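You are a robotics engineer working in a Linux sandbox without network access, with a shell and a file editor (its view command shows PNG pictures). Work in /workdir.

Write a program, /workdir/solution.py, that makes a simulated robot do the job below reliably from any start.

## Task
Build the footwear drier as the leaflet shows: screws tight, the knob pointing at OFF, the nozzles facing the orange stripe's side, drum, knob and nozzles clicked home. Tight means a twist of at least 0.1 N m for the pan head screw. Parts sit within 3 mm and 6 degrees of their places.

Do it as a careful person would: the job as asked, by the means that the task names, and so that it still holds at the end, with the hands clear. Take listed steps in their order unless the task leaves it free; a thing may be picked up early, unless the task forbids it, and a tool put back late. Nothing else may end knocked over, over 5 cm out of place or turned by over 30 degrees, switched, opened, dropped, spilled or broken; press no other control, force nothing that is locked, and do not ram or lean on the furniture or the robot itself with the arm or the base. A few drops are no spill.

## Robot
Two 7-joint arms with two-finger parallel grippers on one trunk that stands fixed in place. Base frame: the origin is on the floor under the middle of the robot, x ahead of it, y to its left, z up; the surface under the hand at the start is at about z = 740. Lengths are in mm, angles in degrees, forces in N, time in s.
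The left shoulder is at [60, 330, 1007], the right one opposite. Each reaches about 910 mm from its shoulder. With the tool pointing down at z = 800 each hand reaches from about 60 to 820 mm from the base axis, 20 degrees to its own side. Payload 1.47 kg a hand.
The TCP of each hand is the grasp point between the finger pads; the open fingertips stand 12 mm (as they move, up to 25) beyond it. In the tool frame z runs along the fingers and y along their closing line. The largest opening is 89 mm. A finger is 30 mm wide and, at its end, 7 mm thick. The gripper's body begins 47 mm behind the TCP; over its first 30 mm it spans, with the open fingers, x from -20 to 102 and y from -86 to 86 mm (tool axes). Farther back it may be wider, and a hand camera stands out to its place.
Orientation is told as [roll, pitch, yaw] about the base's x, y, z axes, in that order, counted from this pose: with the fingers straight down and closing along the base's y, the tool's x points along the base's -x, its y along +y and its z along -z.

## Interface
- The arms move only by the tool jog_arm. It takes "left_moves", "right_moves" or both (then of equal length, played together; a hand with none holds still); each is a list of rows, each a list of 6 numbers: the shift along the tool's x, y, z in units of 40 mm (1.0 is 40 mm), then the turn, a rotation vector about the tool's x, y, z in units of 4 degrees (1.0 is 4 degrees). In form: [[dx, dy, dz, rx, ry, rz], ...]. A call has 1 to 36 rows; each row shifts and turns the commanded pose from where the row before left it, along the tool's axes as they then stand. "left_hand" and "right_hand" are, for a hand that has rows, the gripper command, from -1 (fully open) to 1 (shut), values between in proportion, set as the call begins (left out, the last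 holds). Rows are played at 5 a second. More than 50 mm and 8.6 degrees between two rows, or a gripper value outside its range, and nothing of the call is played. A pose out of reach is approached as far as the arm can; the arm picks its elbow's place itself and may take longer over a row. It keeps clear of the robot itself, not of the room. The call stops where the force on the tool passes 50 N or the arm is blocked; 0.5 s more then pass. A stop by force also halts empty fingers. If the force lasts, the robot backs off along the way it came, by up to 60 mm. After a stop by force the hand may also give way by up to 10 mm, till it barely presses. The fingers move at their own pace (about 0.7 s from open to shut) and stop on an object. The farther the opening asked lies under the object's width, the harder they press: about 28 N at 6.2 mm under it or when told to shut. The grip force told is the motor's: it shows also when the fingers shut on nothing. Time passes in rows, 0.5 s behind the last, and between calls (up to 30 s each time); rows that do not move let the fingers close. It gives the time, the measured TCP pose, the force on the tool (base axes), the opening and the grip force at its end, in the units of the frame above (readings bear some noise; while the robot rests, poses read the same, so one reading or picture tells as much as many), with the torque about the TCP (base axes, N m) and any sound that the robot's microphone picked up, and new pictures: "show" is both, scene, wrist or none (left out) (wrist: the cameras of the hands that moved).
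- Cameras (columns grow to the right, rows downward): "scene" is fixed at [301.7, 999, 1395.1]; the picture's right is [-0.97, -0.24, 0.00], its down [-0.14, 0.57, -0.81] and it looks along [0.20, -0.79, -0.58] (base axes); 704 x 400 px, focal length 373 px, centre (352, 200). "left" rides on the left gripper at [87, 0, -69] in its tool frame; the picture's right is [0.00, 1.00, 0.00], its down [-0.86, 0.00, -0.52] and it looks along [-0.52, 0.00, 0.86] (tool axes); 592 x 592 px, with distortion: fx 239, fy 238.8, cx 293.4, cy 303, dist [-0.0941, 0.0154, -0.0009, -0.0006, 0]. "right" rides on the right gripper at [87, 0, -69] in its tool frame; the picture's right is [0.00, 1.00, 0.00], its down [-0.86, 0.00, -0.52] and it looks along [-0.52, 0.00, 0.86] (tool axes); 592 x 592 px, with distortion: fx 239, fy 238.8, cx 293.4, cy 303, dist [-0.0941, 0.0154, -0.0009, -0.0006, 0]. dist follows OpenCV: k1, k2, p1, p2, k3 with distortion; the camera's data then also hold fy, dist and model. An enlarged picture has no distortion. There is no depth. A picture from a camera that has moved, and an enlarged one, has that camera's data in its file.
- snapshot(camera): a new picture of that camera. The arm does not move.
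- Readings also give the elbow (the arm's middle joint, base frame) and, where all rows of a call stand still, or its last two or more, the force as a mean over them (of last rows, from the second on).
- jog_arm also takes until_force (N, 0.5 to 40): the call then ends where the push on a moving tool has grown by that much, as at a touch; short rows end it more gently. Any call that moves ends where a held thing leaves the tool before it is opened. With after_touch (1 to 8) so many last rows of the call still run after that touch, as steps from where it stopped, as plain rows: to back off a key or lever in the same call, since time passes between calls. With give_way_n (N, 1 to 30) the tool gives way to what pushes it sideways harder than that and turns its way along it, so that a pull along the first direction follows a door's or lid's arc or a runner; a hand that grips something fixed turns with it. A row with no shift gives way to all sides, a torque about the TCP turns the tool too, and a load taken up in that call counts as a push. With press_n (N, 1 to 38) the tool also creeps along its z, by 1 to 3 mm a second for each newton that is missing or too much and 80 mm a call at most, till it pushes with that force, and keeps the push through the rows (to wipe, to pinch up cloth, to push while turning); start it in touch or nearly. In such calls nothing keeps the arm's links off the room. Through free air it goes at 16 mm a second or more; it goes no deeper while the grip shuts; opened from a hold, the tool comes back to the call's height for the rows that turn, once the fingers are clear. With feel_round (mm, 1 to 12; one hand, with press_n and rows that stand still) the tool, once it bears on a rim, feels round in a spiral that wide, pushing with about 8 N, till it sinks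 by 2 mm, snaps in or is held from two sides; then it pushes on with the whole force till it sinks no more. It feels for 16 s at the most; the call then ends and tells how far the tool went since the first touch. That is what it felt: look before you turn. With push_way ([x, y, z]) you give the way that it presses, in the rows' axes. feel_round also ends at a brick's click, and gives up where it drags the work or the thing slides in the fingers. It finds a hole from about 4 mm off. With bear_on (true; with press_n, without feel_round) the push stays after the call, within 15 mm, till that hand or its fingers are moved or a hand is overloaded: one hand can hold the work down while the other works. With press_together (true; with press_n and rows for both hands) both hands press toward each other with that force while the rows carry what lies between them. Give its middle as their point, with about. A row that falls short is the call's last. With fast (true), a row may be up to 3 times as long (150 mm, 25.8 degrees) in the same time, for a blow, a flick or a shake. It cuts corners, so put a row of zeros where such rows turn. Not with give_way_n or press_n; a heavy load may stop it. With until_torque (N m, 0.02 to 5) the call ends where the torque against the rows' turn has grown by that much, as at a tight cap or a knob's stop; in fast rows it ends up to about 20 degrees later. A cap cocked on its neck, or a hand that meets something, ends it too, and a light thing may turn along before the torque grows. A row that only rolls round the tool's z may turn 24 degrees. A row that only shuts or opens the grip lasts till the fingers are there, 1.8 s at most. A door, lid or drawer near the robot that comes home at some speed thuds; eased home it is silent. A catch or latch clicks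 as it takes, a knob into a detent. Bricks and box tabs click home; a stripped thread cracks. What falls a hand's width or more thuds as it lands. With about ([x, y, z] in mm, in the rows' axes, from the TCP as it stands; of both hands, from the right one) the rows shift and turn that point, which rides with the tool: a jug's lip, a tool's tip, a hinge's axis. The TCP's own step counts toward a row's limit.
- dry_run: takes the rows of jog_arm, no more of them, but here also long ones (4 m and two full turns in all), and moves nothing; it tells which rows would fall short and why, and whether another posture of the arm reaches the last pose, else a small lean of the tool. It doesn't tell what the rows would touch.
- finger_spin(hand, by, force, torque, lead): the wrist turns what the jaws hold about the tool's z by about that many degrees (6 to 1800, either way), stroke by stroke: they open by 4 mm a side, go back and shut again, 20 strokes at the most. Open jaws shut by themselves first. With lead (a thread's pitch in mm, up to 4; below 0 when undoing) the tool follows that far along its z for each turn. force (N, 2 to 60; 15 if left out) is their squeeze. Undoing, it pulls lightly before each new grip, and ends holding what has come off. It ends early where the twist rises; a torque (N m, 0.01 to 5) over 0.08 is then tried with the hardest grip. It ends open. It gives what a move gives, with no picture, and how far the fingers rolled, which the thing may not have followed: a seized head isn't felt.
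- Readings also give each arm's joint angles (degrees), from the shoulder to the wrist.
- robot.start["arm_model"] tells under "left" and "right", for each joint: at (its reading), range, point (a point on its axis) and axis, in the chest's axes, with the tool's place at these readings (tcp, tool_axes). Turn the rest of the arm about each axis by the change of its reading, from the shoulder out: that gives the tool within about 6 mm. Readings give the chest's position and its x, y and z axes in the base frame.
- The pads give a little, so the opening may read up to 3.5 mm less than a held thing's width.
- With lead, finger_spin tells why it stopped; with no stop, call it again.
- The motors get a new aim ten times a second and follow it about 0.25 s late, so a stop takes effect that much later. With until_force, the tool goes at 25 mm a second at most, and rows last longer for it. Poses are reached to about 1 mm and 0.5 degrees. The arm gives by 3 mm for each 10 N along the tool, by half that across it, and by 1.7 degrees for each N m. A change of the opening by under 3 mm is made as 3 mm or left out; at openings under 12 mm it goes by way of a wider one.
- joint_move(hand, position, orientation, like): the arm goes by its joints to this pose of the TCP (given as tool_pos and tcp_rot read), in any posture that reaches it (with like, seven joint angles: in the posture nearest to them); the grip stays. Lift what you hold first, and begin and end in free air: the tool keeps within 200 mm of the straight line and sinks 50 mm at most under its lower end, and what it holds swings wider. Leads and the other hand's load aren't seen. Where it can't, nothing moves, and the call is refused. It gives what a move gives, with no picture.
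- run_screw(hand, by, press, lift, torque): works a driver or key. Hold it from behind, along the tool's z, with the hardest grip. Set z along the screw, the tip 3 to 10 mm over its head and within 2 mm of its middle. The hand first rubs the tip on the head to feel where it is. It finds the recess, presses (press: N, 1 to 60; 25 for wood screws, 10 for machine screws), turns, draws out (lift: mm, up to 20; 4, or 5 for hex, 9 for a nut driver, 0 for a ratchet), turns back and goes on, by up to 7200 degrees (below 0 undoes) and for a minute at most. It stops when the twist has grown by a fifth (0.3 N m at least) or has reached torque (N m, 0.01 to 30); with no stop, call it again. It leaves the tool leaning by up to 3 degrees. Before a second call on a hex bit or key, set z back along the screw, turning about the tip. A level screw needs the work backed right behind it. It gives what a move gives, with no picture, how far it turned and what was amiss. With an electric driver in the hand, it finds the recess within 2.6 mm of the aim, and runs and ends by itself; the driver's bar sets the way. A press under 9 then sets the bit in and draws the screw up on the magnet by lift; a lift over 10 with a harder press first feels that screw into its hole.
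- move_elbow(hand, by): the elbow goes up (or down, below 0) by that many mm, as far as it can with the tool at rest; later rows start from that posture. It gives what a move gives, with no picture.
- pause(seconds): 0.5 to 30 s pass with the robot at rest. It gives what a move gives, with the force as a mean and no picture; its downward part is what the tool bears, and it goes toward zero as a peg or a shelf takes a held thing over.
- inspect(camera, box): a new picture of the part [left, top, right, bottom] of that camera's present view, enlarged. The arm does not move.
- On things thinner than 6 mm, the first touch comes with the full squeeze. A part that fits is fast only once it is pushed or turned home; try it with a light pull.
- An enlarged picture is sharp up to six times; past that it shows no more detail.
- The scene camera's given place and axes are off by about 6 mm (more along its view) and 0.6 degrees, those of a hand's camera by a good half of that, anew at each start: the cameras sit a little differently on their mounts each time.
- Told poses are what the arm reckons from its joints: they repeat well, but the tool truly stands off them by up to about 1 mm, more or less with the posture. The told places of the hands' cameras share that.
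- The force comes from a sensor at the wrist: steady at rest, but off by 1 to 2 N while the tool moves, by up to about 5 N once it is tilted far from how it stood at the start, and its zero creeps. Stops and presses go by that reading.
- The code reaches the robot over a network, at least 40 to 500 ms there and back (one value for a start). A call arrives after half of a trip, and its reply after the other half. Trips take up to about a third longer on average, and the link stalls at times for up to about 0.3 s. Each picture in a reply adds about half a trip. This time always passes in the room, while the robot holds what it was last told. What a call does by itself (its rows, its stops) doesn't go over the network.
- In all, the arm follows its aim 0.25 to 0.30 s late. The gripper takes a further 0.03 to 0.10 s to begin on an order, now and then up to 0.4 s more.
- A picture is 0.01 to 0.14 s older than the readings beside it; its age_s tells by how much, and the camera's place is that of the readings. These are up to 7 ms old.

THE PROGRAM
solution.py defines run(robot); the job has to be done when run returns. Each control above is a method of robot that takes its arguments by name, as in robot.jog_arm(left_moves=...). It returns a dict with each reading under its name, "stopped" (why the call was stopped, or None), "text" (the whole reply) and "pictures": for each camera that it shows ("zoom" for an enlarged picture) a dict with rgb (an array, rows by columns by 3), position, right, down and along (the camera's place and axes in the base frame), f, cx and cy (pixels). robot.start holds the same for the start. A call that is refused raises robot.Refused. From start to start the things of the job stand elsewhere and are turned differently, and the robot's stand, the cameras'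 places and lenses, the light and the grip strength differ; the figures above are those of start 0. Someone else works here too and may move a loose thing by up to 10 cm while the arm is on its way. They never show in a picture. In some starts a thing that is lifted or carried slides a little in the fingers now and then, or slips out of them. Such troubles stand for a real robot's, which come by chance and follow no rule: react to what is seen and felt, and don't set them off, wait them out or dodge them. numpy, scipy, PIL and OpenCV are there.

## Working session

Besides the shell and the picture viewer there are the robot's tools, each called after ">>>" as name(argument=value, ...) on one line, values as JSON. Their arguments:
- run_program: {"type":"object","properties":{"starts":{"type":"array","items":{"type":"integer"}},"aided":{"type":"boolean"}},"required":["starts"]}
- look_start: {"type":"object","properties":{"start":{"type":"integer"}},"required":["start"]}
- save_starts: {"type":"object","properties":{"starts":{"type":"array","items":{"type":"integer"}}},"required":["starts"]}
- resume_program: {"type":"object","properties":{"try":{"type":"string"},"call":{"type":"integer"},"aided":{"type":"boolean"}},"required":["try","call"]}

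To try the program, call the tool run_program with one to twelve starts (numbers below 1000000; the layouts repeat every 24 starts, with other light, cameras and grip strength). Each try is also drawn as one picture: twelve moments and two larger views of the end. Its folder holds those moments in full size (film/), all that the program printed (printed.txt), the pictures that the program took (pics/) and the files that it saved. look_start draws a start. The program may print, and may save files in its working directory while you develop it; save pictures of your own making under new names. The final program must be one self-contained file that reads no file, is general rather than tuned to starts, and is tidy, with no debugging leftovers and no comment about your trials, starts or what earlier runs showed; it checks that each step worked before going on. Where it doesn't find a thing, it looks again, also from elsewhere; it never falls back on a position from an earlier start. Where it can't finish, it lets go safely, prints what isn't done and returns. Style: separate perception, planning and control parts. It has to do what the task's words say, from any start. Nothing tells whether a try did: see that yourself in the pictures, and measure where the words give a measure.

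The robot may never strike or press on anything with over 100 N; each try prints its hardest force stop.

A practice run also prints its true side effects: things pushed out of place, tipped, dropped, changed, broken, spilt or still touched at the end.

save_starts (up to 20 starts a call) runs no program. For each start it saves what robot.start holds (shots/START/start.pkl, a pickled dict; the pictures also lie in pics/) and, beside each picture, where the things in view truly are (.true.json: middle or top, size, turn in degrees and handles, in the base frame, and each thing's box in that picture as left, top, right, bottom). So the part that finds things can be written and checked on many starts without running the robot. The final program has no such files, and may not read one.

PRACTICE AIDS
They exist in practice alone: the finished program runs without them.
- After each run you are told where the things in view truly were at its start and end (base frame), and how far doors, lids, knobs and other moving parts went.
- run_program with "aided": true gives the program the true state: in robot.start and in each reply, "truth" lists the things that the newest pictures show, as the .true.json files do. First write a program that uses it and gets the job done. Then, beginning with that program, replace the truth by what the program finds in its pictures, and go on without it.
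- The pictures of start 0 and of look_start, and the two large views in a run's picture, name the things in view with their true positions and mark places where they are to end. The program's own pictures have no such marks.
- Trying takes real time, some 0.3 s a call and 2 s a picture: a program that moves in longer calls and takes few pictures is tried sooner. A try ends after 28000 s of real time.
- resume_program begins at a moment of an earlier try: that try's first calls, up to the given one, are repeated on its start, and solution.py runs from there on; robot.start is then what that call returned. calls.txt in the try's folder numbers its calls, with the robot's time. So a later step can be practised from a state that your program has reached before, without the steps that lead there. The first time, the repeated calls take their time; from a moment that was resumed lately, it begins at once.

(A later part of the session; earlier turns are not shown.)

```bash
cd /workdir; cat dev/src/65_skills.py
```

```text
class Seat:
    """The place of a part on a base (a thing, or the part in another seat). Heights count from that place.

    entry   the height at which the part meets the seat's rim
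    loose   the height at which it comes to rest, before it is clicked or screwed home
    let_go  the height down to which the fingers must be able to follow it, if it can drop the rest of the way
    leeway  by how much it may seem to stand too high, and to tilt, while it is not yet fast
    """

    def __init__(self, kind, base, place, entry, loose=0.0, let_go=None, leeway=(4, 6)):
        self.kind, self._base, self.place = kind, base, place
        self.entry, self.loose, self.let_go, self.leeway = entry, loose, let_go, leeway
        self.thing, self.sunk = None, 0.0       # the part in it, and how far that has been screwed in

    @property
    def base(self):
        return self._base.thing if isinstance(self._base, Seat) else self._base

    @property
    def is_filled(self):
        return self.thing is not None and self.thing.base is self.base is not None

    @property
    def is_open(self):
        """Whether it is empty, and on a base that is in its place."""
        on_hand = self._base.is_filled if isinstance(self._base, Seat) else self._base.found
        return on_hand and not self.is_filled

    @property
    def home(self):
        return self.base.pose @ self.place

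    @property
    def lowest(self):
        return self.loose if self.let_go is None else self.let_go

    @property
    def target(self):
        """The pose to which the hand brings the part."""
        return self.home @ shift(z=self.lowest)

    @property
    def rise(self):
        """How far above the target the hand takes its last look."""
        return self.entry - self.lowest + (37 if self.kind is NOZZLE else 22)

    @property
    def skew(self):
        """The turn that would make its part point the right way."""
        return twist_of(inv(self.thing.pose) @ self.home)[5]

    def holds(self, thing):
        """Whether a part sits in the seat, loose or fast."""
        error = twist_of(inv(self.home) @ self.kind.turned_like(thing.pose, self.home))
        high, tilt = np.maximum(self.leeway, (4, 6)) if thing.fast else self.leeway
        return norm(error[:2]) < 3 and -7 < error[2] < self.loose + high and norm(error[3:5]) < tilt

    def take(self, thing):
        """Notes that the part is in the seat. One that can turn there keeps its heading."""
        yaw = twist_of(inv(self.home) @ thing.pose)[5] if self.kind in (KNOB, NOZZLE) else 0
        self.thing, thing.base = thing, self.base
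        thing.local = self.place @ shift(z=0 if thing.fast else self.loose - self.sunk) @ turn(Z, yaw)


class Hands:
    """The skills of the two arms: looking for things, taking them, and putting them in place."""

    SURVEY = {"left": ((380, 700), (620, 580), (400, 420), (660, 300), (400, 130), (620, 60)),
              "right": ((400, -60), (640, -130), (640, -350), (400, -330))}
    PECKS = [(0, 0), (1, 0), (-1, 0), (0, 1), (0, -1), (2, 0), (-2, 0), (1, 1), (-1, -1), (1, -1), (-1, 1), (3, 0), (-3, 0)]
    TORQUE, RECESS = 0.25, 5                    # N m to which a screw is tightened; how deep the driver sits in its head
    SCREW_NEARER = 0.9                          # how much nearer to the camera a held screw seems than it is

    def __init__(self, robot, world):
        self.world, self.arms = world, [Arm(robot, "left"), Arm(robot, "right")]
        self.shunned = []                               # tool poses at which something has gone wrong
        self.misses = collections.Counter()             # how often in a row each thing has not been got hold of
        self.pressed = []                               # the parts that have been pressed home
        self.holster_tries = 0                          # how often the screwdriver, as now held, has been taken there
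        self.holster = Seat(DRIVER, world.one(JIG), HOLSTERED, entry=73)

    def planner(self, thing, **options):
        return Planner(self.world, thing, self.arms, self.shunned, **options)

    # ---- Travelling ----

    def _route(self, arm, goal, opening):
        points = [hand_cloud(round(width))[0][::3] for width in (arm.opening, opening) if width is not None]
        if arm.load is not None:
            points.append(load_points(arm.load.kind, inv(arm.load.local)))
        relief = Relief(self.world.besides(arm.load), self.world.safe_floor())
        return route(arm.shoulder, relief, arm.aim, goal, np.vstack(points), arm.twist)

    def _follow(self, arm, poses, goal, opening):
        """Straight up, along the poses, and then warily straight down."""
        if gap(arm.aim, poses[0])[0] > 2:
            arm.move(poses[0])
        arm.move(*poses, opening=opening)
        arm.raise_elbow()
        if gap(arm.aim, goal)[0] > 0.5:
            arm.move(goal, until_force=12)

    def park(self, arm):
        if not arm.parked:
            poses = self._route(arm, arm.parking, None)
            if poses is not None:
                try:
                    self._follow(arm, poses, arm.parking, None)
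                except Trouble:
                    if arm.bumped or arm.load is not None:
                        raise
            if gap(arm.pose, arm.parking)[0] > 10 or not arm.raise_elbow() or arm.wound_up:
                arm.unwind(arm.parking)
            arm.parked = True

    def travel(self, arm, goal, opening=None):
        """Takes the hand over all things to the goal. The other arm makes room first."""
        for other in self.arms:
            if other is not arm or (arm.wound_up and arm.load is None):
                self.park(other)
        poses = self._route(arm, goal, opening)
        if poses is None:
            self.park(arm)
            poses = self._route(arm, goal, opening)
        if poses is None:
            raise Trouble(f"the {arm.side} hand has no way to its goal")
        arm.parked = False
        self._follow(arm, poses, goal, opening)

    # ---- Looking ----

    def look(self, arm, *clouds):
        """The hand's view, and enlarged views of the clouds of points."""
        view = arm.look()
        label_colours(view, arm.table_hue)
        self.world.blank_room(view)
        self.world.notice_gone(view)
        return [view] + [enlarged for points in clouds for enlarged in arm.enlarge(view, points)]

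    def survey(self, offset=(0, 0), yaw=180):
        """Views of the whole table, for each arm."""
        views = {arm: [] for arm in self.arms}
        for arm in self.arms:
            for place in self.SURVEY[arm.side]:
                pose = pointing_down((*np.add(place, offset), TABLE + 320), yaw, 28)
                if np.isfinite(Posture(arm.shoulder, pose[None]).strain(lenient=1)[0]):
                    self.travel(arm, pose, Arm.WIDEST)
                    views[arm].append(arm.look())
        return views

    def first_survey(self):
        """Surveys the table, and learns from it how each camera sits and what colour it gives the table."""
        world, by_arm = self.world, self.survey()
        for arm, views in by_arm.items():
            arm.mount = fit_mount(views, arm.mount, arm.opening)
            arm.table_hue = table_hue(views)
            for view in views:
                label_colours(view, arm.table_hue)
        everything = sum(by_arm.values(), [])
        world.outline_table(everything)
        world.discover(everything, (EASEL, CASE, PLATE, RACK))
        for (arm, views), kinds in zip(by_arm.items(), ((CASE, PLATE), (CASE, RACK))):
            bodies = [thing for thing in world.besides() if thing.kind in kinds]
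            if bodies:
                arm.mount = arm.mount @ fit_tilt(bodies, views, inv(arm.mount)[:3, 3])
        for view in everything:
            world.blank_room(view)
        for thing in world.besides():
            thing.pose = Search(thing.kind, everything, world.besides(thing)).refine(thing.pose, 2.0)[0]
        return everything

    def later_survey(self, offset=(0, 0), yaw=180):
        by_arm = self.survey(offset, yaw)
        for arm, views in by_arm.items():
            for view in views:
                label_colours(view, arm.table_hue)
                self.world.blank_room(view)
                self.world.notice_gone(view)
        return sum(by_arm.values(), [])

    def face(self, thing, earlier=()):
        """Brings a hand to see a thing from a good side, other than that of the earlier views. Returns its arm, if any."""
        for _ in range(3):
            arm, tool = plan_view(self.world, thing, self.arms, self.shunned, [view.eye for view in earlier])
            try:
                if arm is not None:
                    with self.shunning(tool):
                        self.travel(arm, tool, Arm.WIDEST)
                return arm
            except Trouble:
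                if any(each.bumped for each in self.arms):
                    raise
        return None

    def overlook(self, thing, earlier, *clouds):
        arm = self.face(thing, earlier)
        return [] if arm is None else self.look(arm, *clouds or [thing.corners()])

    def examine(self, thing):
        """Looks closely at where a thing is thought to be, and from further sides as long as doubt remains."""
        views = self.overlook(thing, []) if thing.kind in (CASE, PLATE) else []
        for _ in range(3):
            earlier, before = views[-2:], thing.heart
            views = earlier + self.overlook(thing, earlier)
            if len(views) == len(earlier):
                return
            merit = self.world.locate(thing, views)
            settled, plain = norm(thing.heart - before) < 15, thing.kind.is_at_rest(thing.pose)
            if (plain and merit > (World.SURE if settled else 0.72)) or (earlier and settled):
                return

    def comb(self, screw, spot):
        """Looks for a screw round about a spot, in one enlarged view after another, and examines the likeliest finds."""
        screw.pose = moved(screw.pose, spot - screw.heart)
        arm, zooms, finds = self.face(screw), [], []
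        if arm is not None:
            view, = self.look(arm)
            for place in self.world.screw_places(screw, view, spot):
                if len(zooms) < 24 and not any(zoom.frames(place, 80) for zoom in zooms):
                    zooms += arm.enlarge(view, place[None])
                    finds.append(ScrewSearch(zooms[-1:], self.world.besides()).best(self.world.over_table))
        for pose, merit in sorted(finds, key=lambda find: -find[1])[:3]:
            if merit > World.FAINT and not screw.found:
                screw.pose = pose
                self.examine(screw)

    def _try_places(self, thing, views, refuted, count):
        """Examines up to so many of the places where the views seem to show a missing thing."""
        for _ in range(count):
            pose, merit = (None, 0) if thing.found else self.world.search(thing, views, away_from(refuted))
            if merit > 0:
                thing.pose = pose
                self.examine(thing)
                if not thing.found:
                    refuted.append(carry(pose, thing.kind.heart))

    def track_down(self, views):
        """Takes in what the views show of the missing things, and examines the likely places of the rest."""
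        case, refuted = self.world.one(CASE), collections.defaultdict(list)
        self.world.discover(views, INVENTORY)
        for thing in self.world.missing():
            self._try_places(thing, views, refuted[thing.kind], 2)
            if thing.kind is SCREW:
                for spot in self.world.screw_haunts():
                    if not thing.found:
                        self.comb(thing, spot)
                self._try_places(thing, views, refuted[SCREW], 4)
            if case.found and not thing.found:
                thing.pose = case.pose @ shift(z=LEDGE)
                self.examine(thing)

    def find_missing(self):
        """Looks for each missing thing where it was last, and then all over the table from new sides."""
        for thing in self.world.missing():
            if thing.local is not None:
                self.examine(thing)
                if thing.kind is SCREW and not thing.found:
                    self.comb(thing, thing.heart)
        for offset, yaw in (((0, 0), 180), ((-30, 90), 150), ((20, -90), 210)):
            if self.world.missing():
                self.track_down(self.later_survey(offset, yaw))
        if self.world.missing():
            raise Trouble(f"the {self.world.missing()[0].kind.name} cannot be found")

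    # ---- Taking and putting ----

    def grasp(self, move):
        """Takes hold of a thing. Returns False, without doing so, if it is not where the move expects it."""
        arm, thing = move.arm, move.thing
        with self.shunning(move.start @ move.grip):
            self.travel(arm, shift(z=HOVER) @ move.start @ move.grip, pick_opening(move.width))
            views = self.look(arm, thing.corners())
            if thing.base is None:
                self.world.locate(thing, views)
            elif not self.world.refit(thing, views):
                raise Trouble(f"the {thing.kind.name} is not where it was")
            start = thing.kind.turned_like(thing.pose, move.start)
            distance, angle = gap(start @ shift(*thing.kind.heart), move.start @ shift(*thing.kind.heart))
            if not thing.found or distance > 4 or angle > 5:
                if thing.found and thing.base is None and not thing.kind.is_at_rest(thing.pose):
                    self.examine(thing)
                return False
            self.misses[thing] += 1
            self._descend(arm, thing, start @ move.grip)
            arm.set_opening(0)
            least = 2.5 if thing.kind is SCREW else move.width - 4.5            # a screw may be caught by its shank
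            if not least < arm.opening < move.width + 3:
                width = arm.opening
                arm.set_opening(pick_opening(move.width))
                raise Trouble(f"the fingers shut to {width:.0f} mm on the {thing.kind.name}")
        error = twist_of(inv(start @ move.grip) @ arm.pose) * (1, 0, 1, 0, 1, 0)        # the pads settle the rest
        thing.base, thing.local, arm.load = arm, inv(move.grip @ pose_of(error)), thing
        self.holster_tries = self.misses[thing] = 0
        return True

    @contextlib.contextmanager
    def shunning(self, tool):
        """Keeps later plans away from this pose of the tool, if trouble arises."""
        try:
            yield
        except Trouble:
            self.shunned.append(tool)
            raise

    def _descend(self, arm, thing, tool):
        """Lowers the open hand round a thing. Where the fingertips must all but touch the ground, it feels for it."""
        clearance = carry(tool, hand_cloud(round(arm.opening))[0])[:, 2].min() - thing.corners()[:, 2].min()
        arm.move(shift(z=HOVER - 10) @ tool)
        if clearance < 2 and thing.base is None and not arm.touch(shift(z=2) @ tool, 8, 5):
            if arm.touch(shift(z=-clearance - 2.5) @ tool, 3, 0.5) and arm.pose[2, 3] < tool[2, 3] + 2:
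                tool = shift(z=arm.pose[2, 3] + max(clearance, 0.8) - tool[2, 3]) @ tool
        arm.touch(tool, 8, 5)
        if gap(arm.pose, tool)[0] > 3:
            arm.bumped = True
            raise Trouble(f"the hand met something on its way down to the {thing.kind.name}")

    def release(self, arm, base=None):
        """Opens the fingers a little and lifts them clear."""
        arm.load.ride_on(base)
        arm.load = None
        arm.set_opening(release_opening(arm.opening + 1))
        arm.rise(10, stride=5)
        arm.rise(HOVER - 10)

    def deliver(self, move, seat=None):
        """Carries the held thing to the move's goal; if it has slid too far for that, it is set down elsewhere."""
        arm, thing = move.arm, move.thing
        for _ in range(4):
            rise = seat.rise if move.final else HOVER
            self.travel(arm, shift(z=rise) @ move.goal @ move.grip)
            foot = thing.corners()[thing.corners()[:, 2] < thing.corners()[:, 2].min() + 50]
            views = self.look(arm, np.vstack([foot, foot - move.final * rise * Z]))
            if not self.world.refit_held(thing, views):
                break
            if move.final and not self.world.refit(seat.base, views):
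                if seat is self.holster:
                    self.world.locate(seat.base, views)
                raise Trouble(f"the {seat.base.kind.name} is not where it was")
            goal = thing.kind.turned_like(seat.target, move.goal) if move.final else move.goal
            distance, angle = gap(goal @ inv(thing.local), move.goal @ move.grip)
            if distance < 6 and angle < 4:
                return self.insert(arm, seat, goal) if move.final else self.set_down(arm, goal)
            planner = self.planner(thing)
            move = move.final and planner.direct(seat.target, seat.rise) or planner.aside()
            if move is None:
                break
        raise Trouble(f"the {thing.kind.name} sits badly in the fingers")

    def set_down(self, arm, goal):
        """Lowers the held thing till it touches, and lets go. If that is not where it should, it has to be sought."""
        thing, tool = arm.load, goal @ inv(arm.load.local)
        arm.move(shift(z=HOVER - 10) @ tool, until_force=6)
        for height, force, stride in ((4, 6, 5), (-4, 3, 0.7), (-60, 3, 2)):
            if arm.touch(shift(z=height) @ tool, force, stride):
                break
        as_planned = gap(arm.pose, tool)[0] < 6 and thing.kind.is_at_rest(goal)
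        self.release(arm)
        thing.pose, thing.found = goal, as_planned

    def nudge(self, stroke):
        """Pushes or drags a thing. It and its neighbours must then be sought anew."""
        arm = stroke.arm
        self.shunned.append(stroke.start)
        self.misses[stroke.thing] = 0
        self.travel(arm, shift(z=25) @ stroke.start, stroke.opening)
        if arm.touch(shift(z=-8 * stroke.on_top) @ stroke.start, 3, 1):
            arm.touch(shift(z=-1.2 if stroke.on_top else 0.8) @ arm.aim, 8, 1)
        arm.touch(shift(z=arm.aim[2, 3] - stroke.end[2, 3]) @ stroke.end, 8, 3)
        arm.rise(15, stride=5)
        for thing in self.world.loose():
            thing.found = norm(thing.heart - stroke.thing.heart) > stroke.thing.shape.radius + 30

    def rake(self, screw, fetch):
        """Pushes a screw along with the tip of the held screwdriver, till the fingers could take it with ease."""
        arm, driver = fetch.arm, fetch.thing
        self.travel(arm, fetch.goal @ fetch.grip)
        seen = self.world.refit_held(driver, self.look(arm, carry(driver.pose, np.outer((-20, 40), Z))))
        for _ in range(10):
            stroke = seen and screw.found and plan_stroke(self.world, screw, [arm], self.shunned)
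            if not stroke:
                return
            self.nudge(stroke)
            views = self.look(arm, np.array([screw.heart, driver.pose[:3, 3]]))
            seen, held = self.world.refit_held(driver, views), driver.local
            self.world.locate(screw, views)
            driver.pose = self.holster.home
            ease, driver.local = min(costs.min() for costs in self.planner(screw).picks.values()), held
            if ease < 3:
                return

    def insert(self, arm, seat, goal):
        """Lowers the held part into its seat, and checks that it is in. A nozzle wobbles, and is checked once clicked."""
        thing, tool = arm.load, shift(z=-seat.lowest) @ goal @ inv(arm.load.local)
        arm.snapped = False
        with self.shunning(tool):
            self._feel_for_seat(arm, seat, tool)
            thing.fast = arm.snapped
            self.release(arm)
            seat.take(thing)
            if thing.kind is not NOZZLE or thing.fast:
                self.confirm(arm, seat)

    def _feel_for_seat(self, arm, seat, tool):
        """Lowers the part again and again, round about the tool's pose, until it is in or too tight to come back out."""
        small = seat.let_go is not None
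        sight = unit(arm.load.heart - carry(arm.pose, arm.mount[:3, 3])) * (1, 1, 0)
        steps = np.array([unit(sight), np.cross(Z, unit(sight))]) * (1.0 if small else 1.8)
        clear, rim = seat.entry + 15, seat.entry
        for peck in self.PECKS:
            aim = moved(tool, peck @ steps - small * self.SCREW_NEARER * sight)
            arm.move(shift(z=clear) @ aim, stride=10)
            if self._lower_lightly(arm, seat, aim) if small else self._lower_firmly(arm, seat, aim, rim):
                return
            height = arm.height_over(tool)
            clear, rim = max(height, seat.entry) + 4, np.clip(height, rim, seat.entry + 4)
            if arm.touch(shift(z=clear + 1 - height) @ arm.aim, 20, 3):
                return
        raise Trouble(f"the {seat.kind.name} does not go into its seat")

    @staticmethod
    def _lower_lightly(arm, seat, aim):
        """Lowers a part that the least force would swing in the fingers, as far as it goes. Returns whether it is in."""
        arm.touch(shift(z=seat.entry + 3) @ aim, 3, 2)
        arm.touch(shift(z=seat.loose - 0.5) @ aim, 2, 0.5)
        return arm.height_over(aim) < seat.entry - 2.3

    @staticmethod
    def _lower_firmly(arm, seat, aim, rim):
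        """Lowers a part, and presses harder once it is past the rim. Returns whether it has gone in."""
        arm.touch(shift(z=seat.lowest - 1) @ aim, 4, 1.5)
        arm.press(6, 2.5)
        if arm.height_over(aim) < -12:
            arm.move(shift(z=seat.entry + 15) @ aim, stride=10)
            raise Trouble(f"the {seat.kind.name} has given way in the fingers")
        if arm.height_over(aim) > rim - 2:
            return False
        for force in (14, 22) if seat.kind in (FILTER, NOZZLE) else (14,):
            if arm.height_over(aim) > seat.loose + 1 + 2 * (force > 14):
                arm.press(force, 3)
        arm.ease()
        return arm.height_over(aim) < (seat.entry - 2 if seat.kind is NOZZLE else seat.loose + 4)

    def is_seated(self, seat, views):
        """Whether the views show the part in its seat. If they do not seem to, it is looked at from two more sides."""
        thing = seat.thing
        for attempt in range(3):
            if attempt:
                views = self.overlook(thing, views) + views[:2 * (attempt - 1)]
            before = thing.local
            seated = self.world.measure(thing, views, doubting=True) and seat.holds(thing)
            thing.local = thing.local if seated else before
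            seat.take(thing)
            if seated:
                return True
        return False

    def confirm(self, arm, seat):
        if not self.is_seated(seat, self.look(arm, seat.thing.corners())):
            raise Trouble(f"the {seat.kind.name} is not in its seat")

    def check(self, stand, seats):
        """Looks whether the case or the jig is still in its place, and all that shows of the parts seated on it."""
        def showing():
            return (seat for seat in seats
                    if seat.is_filled and seat.thing.rides_on(stand) and not self.world.is_covered(seat.thing))

        views = self.overlook(stand, [], stand.corners(), *(seat.thing.corners() for seat in showing()))
        plate = self.world.one(PLATE)
        if not self.world.refit(plate if plate.base is stand else stand, views[:1]):
            self.examine(stand)
        for seat in showing():
            thing, before = seat.thing, seat.thing.local
            zooms = sorted((view for view in views[1:] if view.frames(thing.corners()).all()), key=lambda view: view.focal)
            if stand.found and not self.is_seated(seat, views[:1] + zooms[-1:]):
                thing.ride_on(None)
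                self.examine(thing)
                if thing is plate:
                    self.examine(stand)
            elif gap(before, thing.local)[1] < 4:       # it was measured from closer by
                thing.local = before

    def click(self, seat):
        """Presses a part home with the shut fingertips till it clicks, or for a second time with all force."""
        thing = seat.thing
        arm, tool = plan_press(self.arms, Relief(self.world.besides()), carry(thing.pose, thing.kind.height * Z))
        if arm is None:
            raise Trouble(f"no hand can press on the {thing.kind.name}")
        self.travel(arm, shift(z=25) @ tool, 0)
        arm.snapped, arm.idle_force = False, 0.0
        touched = arm.touch(shift(z=-12) @ tool, 3, 1.5)
        if touched:
            for force in (12, 22, 31, 38, 38):
                if not arm.snapped:
                    arm.press(force, 2.5)
            arm.ease()
        sunk = -arm.height_over(tool)
        arm.rise(10, stride=5)
        arm.rise(HOVER - 20)
        thing.fast = arm.snapped or (touched and thing in self.pressed and sunk > seat.loose - 2)
        self.pressed.append(thing)
        seat.take(thing)
        self.confirm(arm, seat)
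        if not thing.fast:
            raise Trouble(f"the {thing.kind.name} has not clicked")

    def straighten(self, seat):
        """Turns a seated part till it points the right way."""
        thing = seat.thing
        for _ in range(4):
            move = abs(seat.skew) > 2.5 and self.planner(thing).direct(thing.pose @ turn(Z, seat.skew), 0)
            if not move:
                break
            if self.grasp(move):
                try:
                    move.arm.move(thing.pose @ turn(Z, seat.skew) @ inv(thing.local), stride=2)
                finally:
                    self.release(move.arm, seat.base)
                self.confirm(move.arm, seat)
        if abs(seat.skew) > 5:
            raise Trouble(f"the {thing.kind.name} does not point the right way")

    def drag(self, arm, path):
        """Draws the held case along the path, with the gripped wall a little off the table."""
        case, grip = arm.load, inv(arm.load.local)
        try:
            for pose in path:
                if arm.touch(shift(z=3) @ pose @ grip, 25, 5):
                    break
            arm.touch(shift(z=-3) @ arm.aim, 10, 1)
        finally:
            self.release(arm)
            case.pose = upright(case.pose)
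        self.examine(case)

    def drive(self, move, seat):
        """Sets the held screwdriver on a screw and turns it. The screw is fast if it is then tight and down."""
        arm, driver, screw = move.arm, move.thing, seat.thing
        self.travel(arm, shift(z=20) @ move.goal @ move.grip)
        views = self.look(arm, np.vstack([screw.corners(), driver.pose[:3, 3] + 30 * Z]))
        if not self.world.refit_held(driver, views) or not self.world.measure(screw, views):
            raise Trouble("the screw and the screwdriver's tip are not both seen")
        seat.take(screw)
        plumb = pointing_down((0, 0, 0), heading(-arm.aim[:3, 0]))
        on_head = moved(plumb, carry(screw.pose, SCREW.height * Z) - carry(plumb, driver.local[:3, 3]))
        arm.move(shift(z=15) @ on_head)
        arm.move(shift(z=6) @ on_head, stride=5)
        stopped = next(filter(None, (arm.run_screw(self.TORQUE) for _ in range(8))), "")
        lowest = arm.pose
        arm.rise(8, stride=4)
        arm.rise(22)
        views = self.look(arm, np.vstack([screw.corners(), driver.pose[:3, 3] + 30 * Z]))
        self.world.refit_held(driver, views)
        proud = carry(inv(seat.home) @ lowest, driver.local[:3, 3])[2] + self.RECESS - SCREW.height
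        seat.sunk = np.clip(seat.loose - proud, 0, seat.loose)
        seat.take(screw)
        screw.fast = self.world.measure(screw, views) and "grown" in stopped and proud < 2.5
        seat.base.fast |= screw.fast
        seat.take(screw)

    def free(self, arm):
        """Leaves the hand empty: the screwdriver goes back to its holster, a part onto the table."""
        thing = arm.load
        if thing is None:
            return
        arm.pause()
        if arm.is_empty():
            arm.load = None
            return self.world.lose(thing)
        seen = self.world.refit_held(thing, self.look(arm, thing.corners()))
        planner = self.planner(thing)
        if thing.kind is DRIVER and seen and self.holster.is_open and self.holster_tries < 3:
            move = planner.direct(self.holster.target, self.holster.rise)
            if move:
                self.holster_tries += 1
                return self.deliver(move, self.holster)
        move = planner.aside() or planner.anyhow()
        if move is None:
            raise Trouble(f"there is no room to set the {thing.kind.name} down")
        self.travel(arm, shift(z=HOVER) @ move.goal @ move.grip)
        self.set_down(arm, move.goal)
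        thing.found &= seen

    def back_off(self):
        """Lifts the hands that have run into something. Returns whether there were any."""
        bumped = [arm for arm in self.arms if arm.bumped]
        for arm in bumped:
            with contextlib.suppress(Trouble):
                arm.rise(40, stride=10)
            arm.bumped = False
        return bool(bumped)
```

```bash
cd /workdir; cat dev/src/70_job.py; cat dev/src/40_world.py
```

```text
# ======================================================================================================
# JOB
# ======================================================================================================

class Job:
    """The leaflet's steps. Each can be taken up again from wherever it was left."""

    TRIES = 10
    FAULTS = Trouble, ValueError, IndexError    # the last two arise where a picture or a plan leaves nothing to reckon with

    def __init__(self, robot):
        self.world = World()
        self.hands = Hands(robot, self.world)
        case = self.world.one(CASE)
        motor = Seat(MOTOR, case, shift(0, 12, FLOOR), entry=7.5)
        drum = Seat(DRUM, motor, shift(z=23), entry=9, loose=1)
        heaters = [Seat(HEATER, case, shift(x, 0, FLOOR), entry=14) for x in (-58, 58)]
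        air_filter = Seat(FILTER, case, shift(0, 60, FLOOR), entry=14.5)
        timer = Seat(TIMER, case, shift(0, -48, FLOOR), entry=9)
        plate = Seat(PLATE, case, shift(z=LEDGE), entry=7, leeway=(2, 1.2))
        screws = [Seat(SCREW, plate, shift(*at, -10), entry=16, loose=6, let_go=12, leeway=(2.5, 8)) for at in SCREW_HOLES]
        pod = Seat(POD, plate, shift(0, 45, 6), entry=9)
        knob = Seat(KNOB, timer, shift(z=LEDGE + 7.7 - FLOOR), entry=13, loose=0.9)
        pipes = [Seat(LONG_PIPE if at[1] > 0 else SHORT_PIPE, plate, shift(*at, 6), entry=24) for at in SOCKETS]
        nozzles = [Seat(NOZZLE, pipe, shift(z=pipe.kind.height - 14), entry=14, loose=4.8) for pipe in reversed(pipes)]
        self.steps = [
            ("find the parts", self.take_stock, [None]),
            ("set the case within reach", self.bring_case_near, [None]),
            ("fetch the farthest parts", self.fetch_far_parts, [None]),
            ("put the motor in its ring", self.install, [motor]),
            ("click the drum on the motor", self.snap_on, [drum]),
            ("put the heaters in", self.install, heaters),
            ("put the filter and the timer in", self.install, [air_filter, timer]),
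            ("check the inside", self.check_inside, [None]),
            ("put the plate on", self.install, [plate]),
            ("put the screws in their holes", self.install, screws),
            ("tighten the screws", self.tighten, screws),
            ("put the screwdriver back", self.install, [self.hands.holster]),
            ("put the scent pod in", self.install, [pod]),
            ("click the knob on, pointing at OFF", self.snap_on, [knob]),
            ("put the pipes in", self.install, pipes),
            ("click the nozzles on, facing the stripe", self.snap_on, nozzles),
            ("check the drier", self.check_last, [None])]
        self.inner_seats = [motor, drum, *heaters, air_filter, timer]
        self.outer_seats = [plate, *screws, pod, knob, *pipes, *nozzles]
        self.world.seats = [*self.inner_seats, *self.outer_seats, self.hands.holster]

    def run(self):
        """Goes through the steps. After trouble it looks what is amiss and starts over, passing what is still done."""
        troubles, at = collections.Counter(), None
        while True:
            try:
                if troubles:
                    self.recover(thorough=troubles[at] in (3, 6))
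                for text, step, seats in self.steps:
                    for seat in seats:
                        at = text, seat
                        self.do(step, seat)
                print("The footwear drier is built.")
                break
            except self.FAULTS as trouble:
                troubles[at] += 1
                if troubles[at] >= self.TRIES:
                    print(f"Stopped, as {trouble}. Not done: {'; '.join(self.left_to_do(at[0]))}.")
                    break
                print(f"Trying again to {at[0]}, as {trouble}.")
        self.stand_clear()

    @staticmethod
    def do(step, seat):
        return step() if seat is None else step(seat)

    def left_to_do(self, failed):
        """The step that has failed, and those whose parts are not in place or not fast."""
        return [text for text, step, seats in self.steps if text == failed or step == self.check_last or any(
            seat is not None and not (seat.is_filled and (seat.thing.fast or step == self.install)) for seat in seats)]

    def recover(self, thorough):
        """Empties the hands and checks the work. After a bump, or if asked to, it checks the whole table."""
        hands, world = self.hands, self.world
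        thorough |= hands.back_off()
        for arm in hands.arms:
            hands.free(arm)
        if thorough and world.edges is not None:
            world.review(hands.later_survey())
        if world.one(CASE).found:
            hands.check(world.one(CASE), self.outer_seats if self.is_closed() else self.inner_seats)
        if hands.holster.is_filled and world.one(JIG).found and self.is_closed():
            hands.check(world.one(JIG), [hands.holster])

    def is_closed(self):
        """Whether the plate lies on the case, well or badly."""
        return self.world.one(PLATE).found and self.world.one(PLATE).heart[2] > TABLE + 30

    def check_inside(self):
        if not self.is_closed():
            self.check(self.world.one(CASE), self.inner_seats)

    def check_last(self):
        self.check(self.world.one(JIG), [self.hands.holster])
        self.check(self.world.one(CASE), self.outer_seats)
        for seat in self.outer_seats:
            if seat.kind in (KNOB, NOZZLE):
                self.hands.straighten(seat)

    def check(self, stand, seats):
        self.hands.check(stand, seats)
        for seat in seats:
            if not seat.is_filled:
                raise Trouble(f"the {seat.kind.name} has left its seat")

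    def stand_clear(self):
        self.hands.back_off()
        for arm in self.hands.arms:
            for action in (self.hands.free, self.hands.free, self.hands.park):
                with contextlib.suppress(*self.FAULTS):
                    action(arm)

    def take_stock(self):
        if self.world.edges is None:
            self.hands.track_down(self.hands.first_survey())
        self.hands.find_missing()

    def carry_out(self, move, seat=None):
        if isinstance(move, Stroke):
            self.hands.nudge(move)
        elif isinstance(move, Raking):
            if self.hands.grasp(move.fetch):
                self.hands.rake(*move)
                self.install(self.hands.holster)
        elif self.hands.grasp(move):
            move.thing.fast = False
            self.hands.deliver(move, seat)

    def bring_case_near(self):
        """Draws the case to where the left hand can stand upright over all of it, after clearing the way."""
        hands, arm = self.hands, self.hands.arms[0]
        for _ in range(0 if self.is_closed() else 14):
            hands.find_missing()
            path, blockers = case_place(self.world, arm.shoulder)
            if gap(path[0], path[-1])[0] < 1 and gap(path[0], path[-1])[1] < 1:
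                return
            if blockers:
                keep_out = [Body(CASE.shape, pose) for pose in path]
                move = next(filter(None, (hands.planner(thing).aside(keep_out) for thing in blockers)), None)
            else:
                move = plan_drag(self.world, arm, path, hands.shunned)
            if move is None:
                return
            if blockers:
                self.carry_out(move)
            elif hands.grasp(move):
                hands.drag(arm, path)

    def fetch_far_parts(self):
        """Sets the parts at the very end of the reach nearer, while the drier is still low enough to reach over."""
        for thing, _ in itertools.product(self.world.loose(), range(3)):
            is_far = min(norm((thing.heart - arm.shoulder)[:2]) for arm in self.hands.arms) > 870
            move = thing.found and is_far and self.hands.planner(thing).aside()
            if move:
                self.carry_out(move)

    def install(self, seat):
        """Brings a part to its seat, by way of the table and after clearing the way where that is needed."""
        hands, last = self.hands, None
        for arm in () if seat.is_filled else hands.arms:
            hands.free(arm)
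        for _ in range(12):
            if seat.is_filled:
                return
            hands.find_missing()
            strays, parts = self.world.strays(), [thing for thing in self.world.all_of(seat.kind) if thing.base is None]
            parts.sort(key=lambda part: (part not in strays, part is not last, part.pose[2, 2] < 0.9,
                                         norm(part.heart - seat.home[:3, 3])))
            for part in parts:
                if seat.holds(part):
                    return seat.take(part)
            move = next(filter(None, self.moves_toward(seat, parts, strays)), None)
            if move is None:
                for part in parts:
                    hands.examine(part)
                raise Trouble(f"no way is found to bring the {seat.kind.name} to its seat")
            last = move.thing if move.thing in parts else last
            self.carry_out(move, seat)
        raise Trouble(f"the {seat.kind.name} has not come to its seat")

    def moves_toward(self, seat, parts, strays):
        """Plans for the next move, the most wanted first. What lies astray on the drier goes before all else."""
        hands, world = self.hands, self.world
        for stray in strays:
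            planner = hands.planner(stray)
            yield planner.toward(seat.target, seat.rise) if stray in parts else planner.aside()
        yield from map(self.dislodging, strays)
        for part in parts:
            if hands.misses[part] >= 3:
                yield self.dislodging(part)
            yield hands.planner(part).toward(seat.target, seat.rise)
        for part in parts:
            yield plan_clearing(world, part, hands.arms, hands.shunned, seat.target, seat.rise)
        yield from map(self.dislodging, parts)

    def dislodging(self, thing):
        """A plan to push a thing that cannot be gripped: with the fingers, or a screw in a nook with the screwdriver."""
        hemmed_in = Relief(self.world.besides(thing)).room(thing.heart[None], Relief.WIDE)[0] < -20
        fetch = thing.kind is SCREW and hemmed_in and self.driver_to(shift(*thing.heart + 20 * Z))
        return Raking(thing, fetch) if fetch else plan_stroke(self.world, thing, self.hands.arms, self.hands.shunned)

    def driver_to(self, pose):
        """The move that brings the screwdriver to a pose, held from behind."""
        grips = Grips([pointing_down((0, 0, 180))], [32], [0])
        return self.hands.planner(self.world.one(DRIVER), grips=grips).direct(pose, 20)

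    def snap_on(self, seat):
        self.install(seat)
        if not seat.thing.fast:
            self.hands.click(seat)
        if seat.kind in (KNOB, NOZZLE):
            self.hands.straighten(seat)

    def tighten(self, seat):
        """Takes the screwdriver from behind, anew if it has swung in the fingers, and drives the screw home."""
        hands, driver = self.hands, self.world.one(DRIVER)
        for _ in range(5):
            if seat.thing.fast:
                return
            if driver.base not in hands.arms or angle_between(driver.local[:3, 2], -Z) > 1.5:
                self.install(hands.holster)
            move = self.driver_to(seat.home @ shift(z=seat.loose + SCREW.height + 6))
            if move is None:
                raise Trouble("the screwdriver cannot be brought over the screw")
            if driver.base is move.arm or hands.grasp(move):
                hands.drive(move, seat)
        raise Trouble("the screw does not get tight")


def run(robot):
    Job(robot).run()


def upright(pose):
    """The pose set level on the table."""
    return shift(*pose[:2, 3], TABLE) @ turn(Z, heading(pose[:3, 0]))


def away_from(places):
    """The region that leaves out these places."""
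    return lambda points: np.all([norm((points - place)[:, :2], axis=1) > 15 for place in places], axis=0)


def askew(kind, home, like):
    """Poses in which a part may be lodged in its seat, tilted and standing high. One with a front keeps its heading."""
    home = home @ turn(Z, twist_of(inv(home) @ like)[5] * (kind in (KNOB, NOZZLE)))
    for way, tilt in itertools.product(range(0, 360, 90 if len(kind.spins) < len(ROUND) else 45), (1, 2)):
        tilted = turn(bearing(way), tilt * min(8, 300 / kind.shape.radius))
        yield home @ shift(z=-carry(tilted, kind.shape.corners)[:, 2].min()) @ tilted


def end_for_end(thing, pose):
    return pose @ about(thing.shape.centre, turn(X, 180))


def end_in_view(thing, radius, views, others):
    """The sharpest view of either end of a round thing, if one is good enough, and its pose with that end as its top."""
    found = [(1.2, None, thing.pose)]
    for view, pose in itertools.product(views, (thing.pose, end_for_end(thing, thing.pose))):
        ring = carry(pose, lathe((radius, thing.kind.height)))
        if view.sees(ring, others).mean() > 0.9:
            found.append((view.focal[0] / norm(view.eye - ring[0]) * unit(view.eye - ring[0]) @ pose[:3, 2], view, pose))
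    return max(found, key=lambda option: option[0])[1:]


def brightness(view, points):
    return np.log(view.sample(view.rgb, points).mean(-1) + 8)


def dots_on_top(pod, views, others):
    """The scent pod's pose, with the end that shows a ring of six dots as its top."""
    view, pose = end_in_view(pod, 9, views, others)
    if view is None:
        return pod.pose
    rings = carry(pose, lathe(*((radius, POD.height) for radius in (7.5, 8.3, 9)), sides=48)).reshape(3, -1, 3)
    dotted = np.abs(np.fft.rfft(brightness(view, rings))[:, 6]).max() / 48
    return pose if dotted > 0.12 else end_for_end(pod, pose) if dotted < 0.06 else pod.pose


def pointer_on_top(knob, views, others):
    """The knob's pose, with its pointer where a close view shows the bright bar. Its round outline cannot tell that."""
    view, pose = end_in_view(knob, 13, views, others)
    if view is None:
        return knob.pose
    strips = box(np.arange(-3.25, 3.3, 0.5), np.arange(1.5, 13), (KNOB.height,))
    turned = pose @ np.array([turn(Z, yaw) @ shift(side) for yaw in range(0, 360, 2) for side in np.linspace(-1.5, 1.5, 9)])
    contrast = 2 * (brightness(view, carry_all(turned, strips)) * np.sign(1.75 - np.abs(strips[:, 0]))).mean(1)
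    if contrast.max() < 0.25:
        return end_for_end(knob, pose) if contrast.max() < 0.12 else knob.pose
    pose = frame(turned[contrast.argmax(), :3, :3], pose[:3, 3])
    return fit(Body(KNOB.shape, pose), views, (0.4, 0.4, 0.2, 0.02, 0.02, 6), others, pose[:3, :3])[0]


class World:
    """What is known of the table top and of the things on it."""

    SURE, LEAST = 0.62, 0.48                    # merits: beyond doubt from afar, and the least to be believed close by
    FAINT = 0.38                                # with less support than this, a base is no longer in its place

    def __init__(self):
        self.things = [Thing(kind) for kind in INVENTORY]
        self.seats, self.edges = [], None

    def all_of(self, kind):
        return [thing for thing in self.things if thing.kind is kind]

    def one(self, kind):
        return self.all_of(kind)[0]

    def besides(self, *left_out):
        """The things that have been found, without the given ones and what rides on these."""
        return [thing for thing in self.things
                if thing.found and not any(thing.rides_on(other) for other in left_out)]

    def loose(self):
        """The parts that the robot may pick up."""
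        return [thing for thing in self.besides()
                if thing.base is None and thing.kind.pinches and thing.kind not in (CASE, DRIVER)]

    def movable(self):
        """The things that stand free on the table, and are large enough to be missed from afar."""
        return [thing for thing in self.besides() if thing.base is None and thing.kind not in (CASE, EASEL, RACK, SCREW)]

    def strays(self):
        """The loose parts that lie in or on the case."""
        back = inv(self.one(CASE).pose)
        return [thing for thing in self.loose() if (np.abs(carry(back, thing.skin())[:, :2]) < (108, 83)).all(1).any()]

    def missing(self):
        """The things that the job needs and whose places are not known."""
        return [thing for thing in self.things if not thing.found and thing.kind not in (EASEL, RACK)]

    def safe_floor(self):
        """The height that no missing thing can top, if it stands on the table."""
        return TABLE + max((thing.kind.height for thing in self.missing()), default=0)

    def is_covered(self, thing):
        top = carry(thing.pose, thing.kind.height * Z)
        return any(other.hides(top + 400 * Z, top[None] - Z, 0)[0] for other in self.besides() if other is not thing)

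    def lose(self, thing):
        """Notes that a thing has fallen, and is to be sought under where it was."""
        for rider in self.things:
            if rider.base is thing:
                self.lose(rider)
        thing.ride_on(None)
        thing.found = False
        thing.pose = shift(z=-Relief(self.besides(thing)).room(thing.skin()[None], Relief.CLOSE)[0][0]) @ thing.pose

    def inset(self, points):
        """How far points lie within the edge of the table."""
        return -(points[..., :2] @ self.edges[:, :2].T + self.edges[:, 2]).max(-1)

    def over_table(self, points):
        return self.inset(points) > 0

    def outline_table(self, views):
        self.edges = ConvexHull(table_outline(views)).equations

    def blank_room(self, view):
        """Marks what the view shows beyond the table."""
        points = box(np.arange(250, 1300, 10), np.arange(-700, 1150, 10), (TABLE,))
        view.labels[covered(view, points[self.over_table(points)]) == 0] = COLOURS.index("beyond")

    def open_ground(self, points):
        """Which points lie over the table and not behind the leaflet."""
        open_ = self.inset(points) > 5
        if self.one(EASEL).found:
            local = carry(inv(self.one(EASEL).pose), points)
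            open_ &= (local[:, 0] < 0) | (np.abs(local[:, 1]) > 215)
        return open_

    def search(self, thing, views, region=lambda points: True):
        return Search(thing.kind, views, self.besides(thing)).best(lambda points: self.open_ground(points) & region(points))

    def discover(self, views, kinds):
        """Takes in the missing things of these kinds that the views show beyond doubt. Screws are too small for that."""
        for thing in self.things:
            if not thing.found and thing.kind in kinds and thing.kind is not SCREW:
                if thing.kind is DRIVER and self.one(JIG).found:
                    thing.pose, merit = Search(DRIVER, views, self.besides()).refine(self.one(JIG).pose @ HOLSTERED, 2.0)
                    thing.found = merit > self.LEAST
                if not thing.found:
                    pose, merit = self.search(thing, views)
                    if merit > (self.SURE if thing.kind.pinches else self.LEAST):
                        thing.pose, thing.found = pose, True

    def locate(self, thing, views):
        """Fits a loose thing anew in close views, and searches round about if it is not where it was thought to be."""
        if thing.kind is CASE and self.one(PLATE).base is thing:
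            return self._locate_closed(thing, self.one(PLATE), views)
        pose, merit = self._sought(thing, views, self.besides(thing))
        confirmed = thing.found and thing.kind is not SCREW and max(gap(pose, thing.pose)) < 3
        thing.found = merit > (self.FAINT if confirmed else self.LEAST)
        if thing.found:
            self._settle(thing, pose, views)
        return merit

    def _settle(self, thing, pose, views):
        """Takes a fitted pose, and corrects it by the marks on the thing's top."""
        thing.pose = pose
        if thing.kind in (POD, KNOB):
            thing.pose = (dots_on_top if thing.kind is POD else pointer_on_top)(thing, views, self.besides(thing))

    def _sought(self, thing, views, known):
        """The best pose for a thing and its merit. The searches grow wider for as long as that merit leaves doubt."""
        kind, former = thing.kind, thing.pose
        if kind is SCREW:
            return self._sought_screw(thing, views, known)
        riders = [Body(other.shape, inv(former) @ other.pose) for other in self.besides()
                  if other is not thing and other.rides_on(thing)]
        search = Search(kind, views, known, riders)

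        def within(radius):
            return lambda points: (norm((points - thing.heart)[:, :2], axis=1) < radius) & self.over_table(points)

        def best_of(poses):
            return max((search.refine(guess, 2.0) for guess in poses), key=lambda result: result[1], default=(former, 0))

        homes = [seat.home @ shift(z=seat.loose) for seat in self.seats if seat.kind is kind and seat.is_open]
        seated = (home @ turn(Z, yaw) for home in homes for yaw in range(0, 360 if len(kind.spins) == 1 else 1, 15))

        def lodged():
            near = [home for home in homes if norm(carry(home, kind.heart) - carry(pose, kind.heart)) < 25]
            return best_of(guess for home in near for guess in askew(kind, kind.turned_like(home, pose), pose))

        searches = [(1 if kind.shape.radius < 25 else 0.7, lambda: search.best(within(15))),
                    (0.66, lambda: best_of(seated)), (0.62, lambda: search.best(within(150))), (0.75, lodged)]
        if kind in (CASE, PLATE, JIG):
            searches.insert(0, (0.6, lambda: best_of(chase(kind.shape, search.mapped, former, kind is PLATE))))
        if kind not in (CASE, JIG):
            searches.append((0.62, lambda: FallenSearch(kind, views, known).best(within(150))))
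        pose, merit = search.refine(former, 2.0)
        for enough, wider in searches:
            if merit < enough:
                other, better = wider()
                other = kind.turned_like(other, former)
                if better > merit + (0.02 if gap(other, pose)[0] < 15 and gap(other, pose)[1] < 30 else 0.06):
                    pose, merit = other, better
        return pose, merit

    def _sought_screw(self, screw, views, known):
        search = ScrewSearch(views, known)
        if not search.views:
            return screw.pose, 0.0
        pose, merit = search.refine(screw.pose, 1.5) if screw.found else (screw.pose, 0.0)
        other, better = search.best(self.over_table)
        return (other, better) if better > merit + 0.03 else (pose, merit)

    def screw_places(self, screw, view, around):
        """The places near a point that are worth an enlarged view: specks of a screw's colours, and flat tops."""
        def near(points):
            return (norm((points - around)[:, :2], axis=1) < 130) & self.over_table(points) & view.frames(points, 10)

        known = self.besides(screw)
        places = [carry(pose, SCREW.heart) for pose in Search(SCREW, [view], known).guesses(near)[0][:10]]
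        for thing in known:
            if thing.kind.holes:
                on_top = np.isin(thing.shape.skin[:, 2].round(1), thing.kind.decks)
                points = carry(thing.pose, thing.shape.skin[on_top][:200])
                places += list(points[near(points) & view.sees(points, known)])
        return places

    def screw_haunts(self):
        """Spots on the things on which a screw is hard to see from afar."""
        spots = ((JIG, (-20, 0, 20)), (PLATE, (-55, 0, 10)), (PLATE, (55, 0, 10)))
        return [carry(self.one(kind).pose, np.array(spot)) for kind, spot in spots if self.one(kind).found]

    def _locate_closed(self, case, plate, views):
        """Finds the plate, and then whether the case has gone along with it or has stayed behind."""
        pose, merit = self._sought(plate, views, self.besides(case))
        if merit > self.LEAST:
            under = pose @ inv(plate.local)
            others = [*self.besides(case), Body(PLATE.shape, pose)]
            followed, stayed = (fit(Body(CASE.shape, upright(guess)), views, (2, 2, 0.5, 0.02, 0.02, 1), others)
                                for guess in (under, case.pose))
            if gap(followed[0], under)[0] < 6 and gap(followed[0], under)[1] < 3 and followed[1] > stayed[1] - 0.1:
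                case.pose = followed[0]
            else:
                case.pose, plate.base, plate.pose = stayed[0], None, pose
        return merit

    def refit(self, thing, views):
        """Fits a thing anew, and first all that it stands on. Returns False if one of them is not in its place."""
        riders = [other for other in self.besides() if other.base is thing and other.kind not in LEANING]
        others = [other for other in self.besides() if other is not thing and other not in riders]
        if thing.base is None:
            thing.pose = upright(thing.pose)
            close, far = (fit(thing, views, (slip, slip, 0.5, 0.02, 0.02, slip / 2), others, riders=riders, fewest=150)
                          for slip in (0.8, 2))
            pose, support = far if far[1] > close[1] + 0.05 else close
        elif self.refit(thing.base, views):
            lean = 1.0 if thing.kind is DRIVER else 0.3 if thing.kind in PIPES else 0.02
            spin = 1.0 if len(thing.kind.spins) == 1 else 0.02
            pose, support = fit(thing, views, (0.4, 0.4, 0.3, lean, lean, spin), others, pivot=thing.pose[:3, 3],
                                riders=riders, fewest=40)
        else:
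            return False
        if support > self.FAINT:
            thing.pose = pose
        return not 0 < support <= self.FAINT

    def refit_held(self, thing, views):
        """Fits a thing in the hand, where it may have slid down or swung. Returns whether it was seen."""
        hand, others = thing.base, self.besides(thing)
        line, skin = hand.pose[:3, 1], carry(thing.local, thing.shape.skin)
        pinched = skin[np.argsort(np.maximum(np.abs(skin[:, 0]) - 15, np.abs(skin[:, 2] - 6) - 19).clip(0)
                                  - 0.1 * np.abs(skin[:, 1]))[:10]]
        pivot = carry(hand.pose, pinched.mean(0) * (1, 0, 1))
        fewest = max(12, sum(len(probe.points) for probe in probe_all(thing, (), thing.pose, views, others, 2)) // 2)

        def fitted(motion, way, leeway):
            side = unit(np.cross(line, way))
            body = Body(thing.shape, motion @ thing.pose)
            return fit(body, views, leeway, others, np.c_[side, line, np.cross(side, line)], pivot, fewest=fewest)

        pose, support = fitted(np.eye(4), thing.heart - views[0].eye, (1, 0.4, 0.2, 1, 1, 1))
        step = min(10, np.degrees(8 / thing.shape.radius))
        swings = [shift(z=-slide) @ about(pivot, turn(line, angle))
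                  for slide in np.arange(0, max(11, thing.kind.height / 6), 10) for angle in np.arange(-70, 71, step)]
        for enough, motions, leeway in ((1, [np.eye(4)], (1.5, 0.4, 5, 1, 6, 1)),
                                        (0.58, swings, (2.5, 0.4, 4, 1, step / 2, 1))):
            if support < enough:
                other, better = max((fitted(motion, -Z, leeway) for motion in motions), key=lambda result: result[1])
                if better > support + (0.13 if thing.kind is SCREW and enough < 1 else 0.06):
                    pose, support = other, better
        if support > self.LEAST:
            self._settle(thing, pose, views)
        return support > self.LEAST

    def measure(self, thing, views, doubting=False):
        """Fits a part in its seat, and returns whether it was seen. If doubting, it tries where else it may be lodged."""
        if not self.refit(thing.base, views):
            return False
        spin, others = 3.0 if len(thing.kind.spins) == 1 else 0.02, self.besides(thing)
        fits = [fit(Body(thing.shape, thing.pose @ turn(Z, yaw)), views, (0.5, 0.5, 2.5, 1.5, 1.5, spin), others,
                    pivot=thing.pose[:3, 3]) for yaw in range(0, 360 if thing.kind is NOZZLE else 1, 8)]
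        pose, support = max(fits, key=lambda result: result[1] + 0.06 * (result is fits[0]))
        doubting &= support < 0.72 and not thing.fast
        if doubting and thing.kind is SCREW:
            other, better = self._sought_screw(thing, views, others)
            pose, support = (other, better) if better else (pose, support)
        elif doubting:
            other, better = max((fit(Body(thing.shape, guess), views, (1.5, 1.5, 2, 3, 3, spin), others)
                                 for guess in askew(thing.kind, thing.pose, thing.pose)), key=lambda result: result[1])
            if better > support + 0.08:
                pose, support = other, better
        if support > self.LEAST:
            self._settle(thing, pose, views)
        return support > self.LEAST

    def notice_gone(self, view):
        """Gives up the things in whose places the view shows the bare table."""
        for thing in self.movable():
            skin = thing.skin()[:60]
            if view.frames(skin, 40).all() and norm(thing.heart - view.eye) < 450:
                thing.found = is_one_of(view.sample(view.labels, skin), ["table"]).mean() < 0.6

    def review(self, views):
        """Gives up the things that views of the whole table do not show in their places."""
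        for thing in self.movable():
            pose, merit = Search(thing.kind, views, self.besides(thing)).refine(thing.pose, 2.0)
            thing.found = merit > self.LEAST and gap(pose, thing.pose)[0] < 6
```

```bash
cd /workdir; sed -i 's/"grown" in stopped and proud < 2.5/"grown" in stopped and proud < 3/' dev/src/65_skills.py; dev/build.sh; grep -c "development hook" solution.py; awk 'length>125' solution.py | wc -l; cp solution.py /tmp/sol_047.py; cp -r dev/src dev/src_047; python3 -m pyflakes solution.py 2>&1 | head
```

```text
3138 solution.py
0
0
python3.13: No module named pyflakes
```

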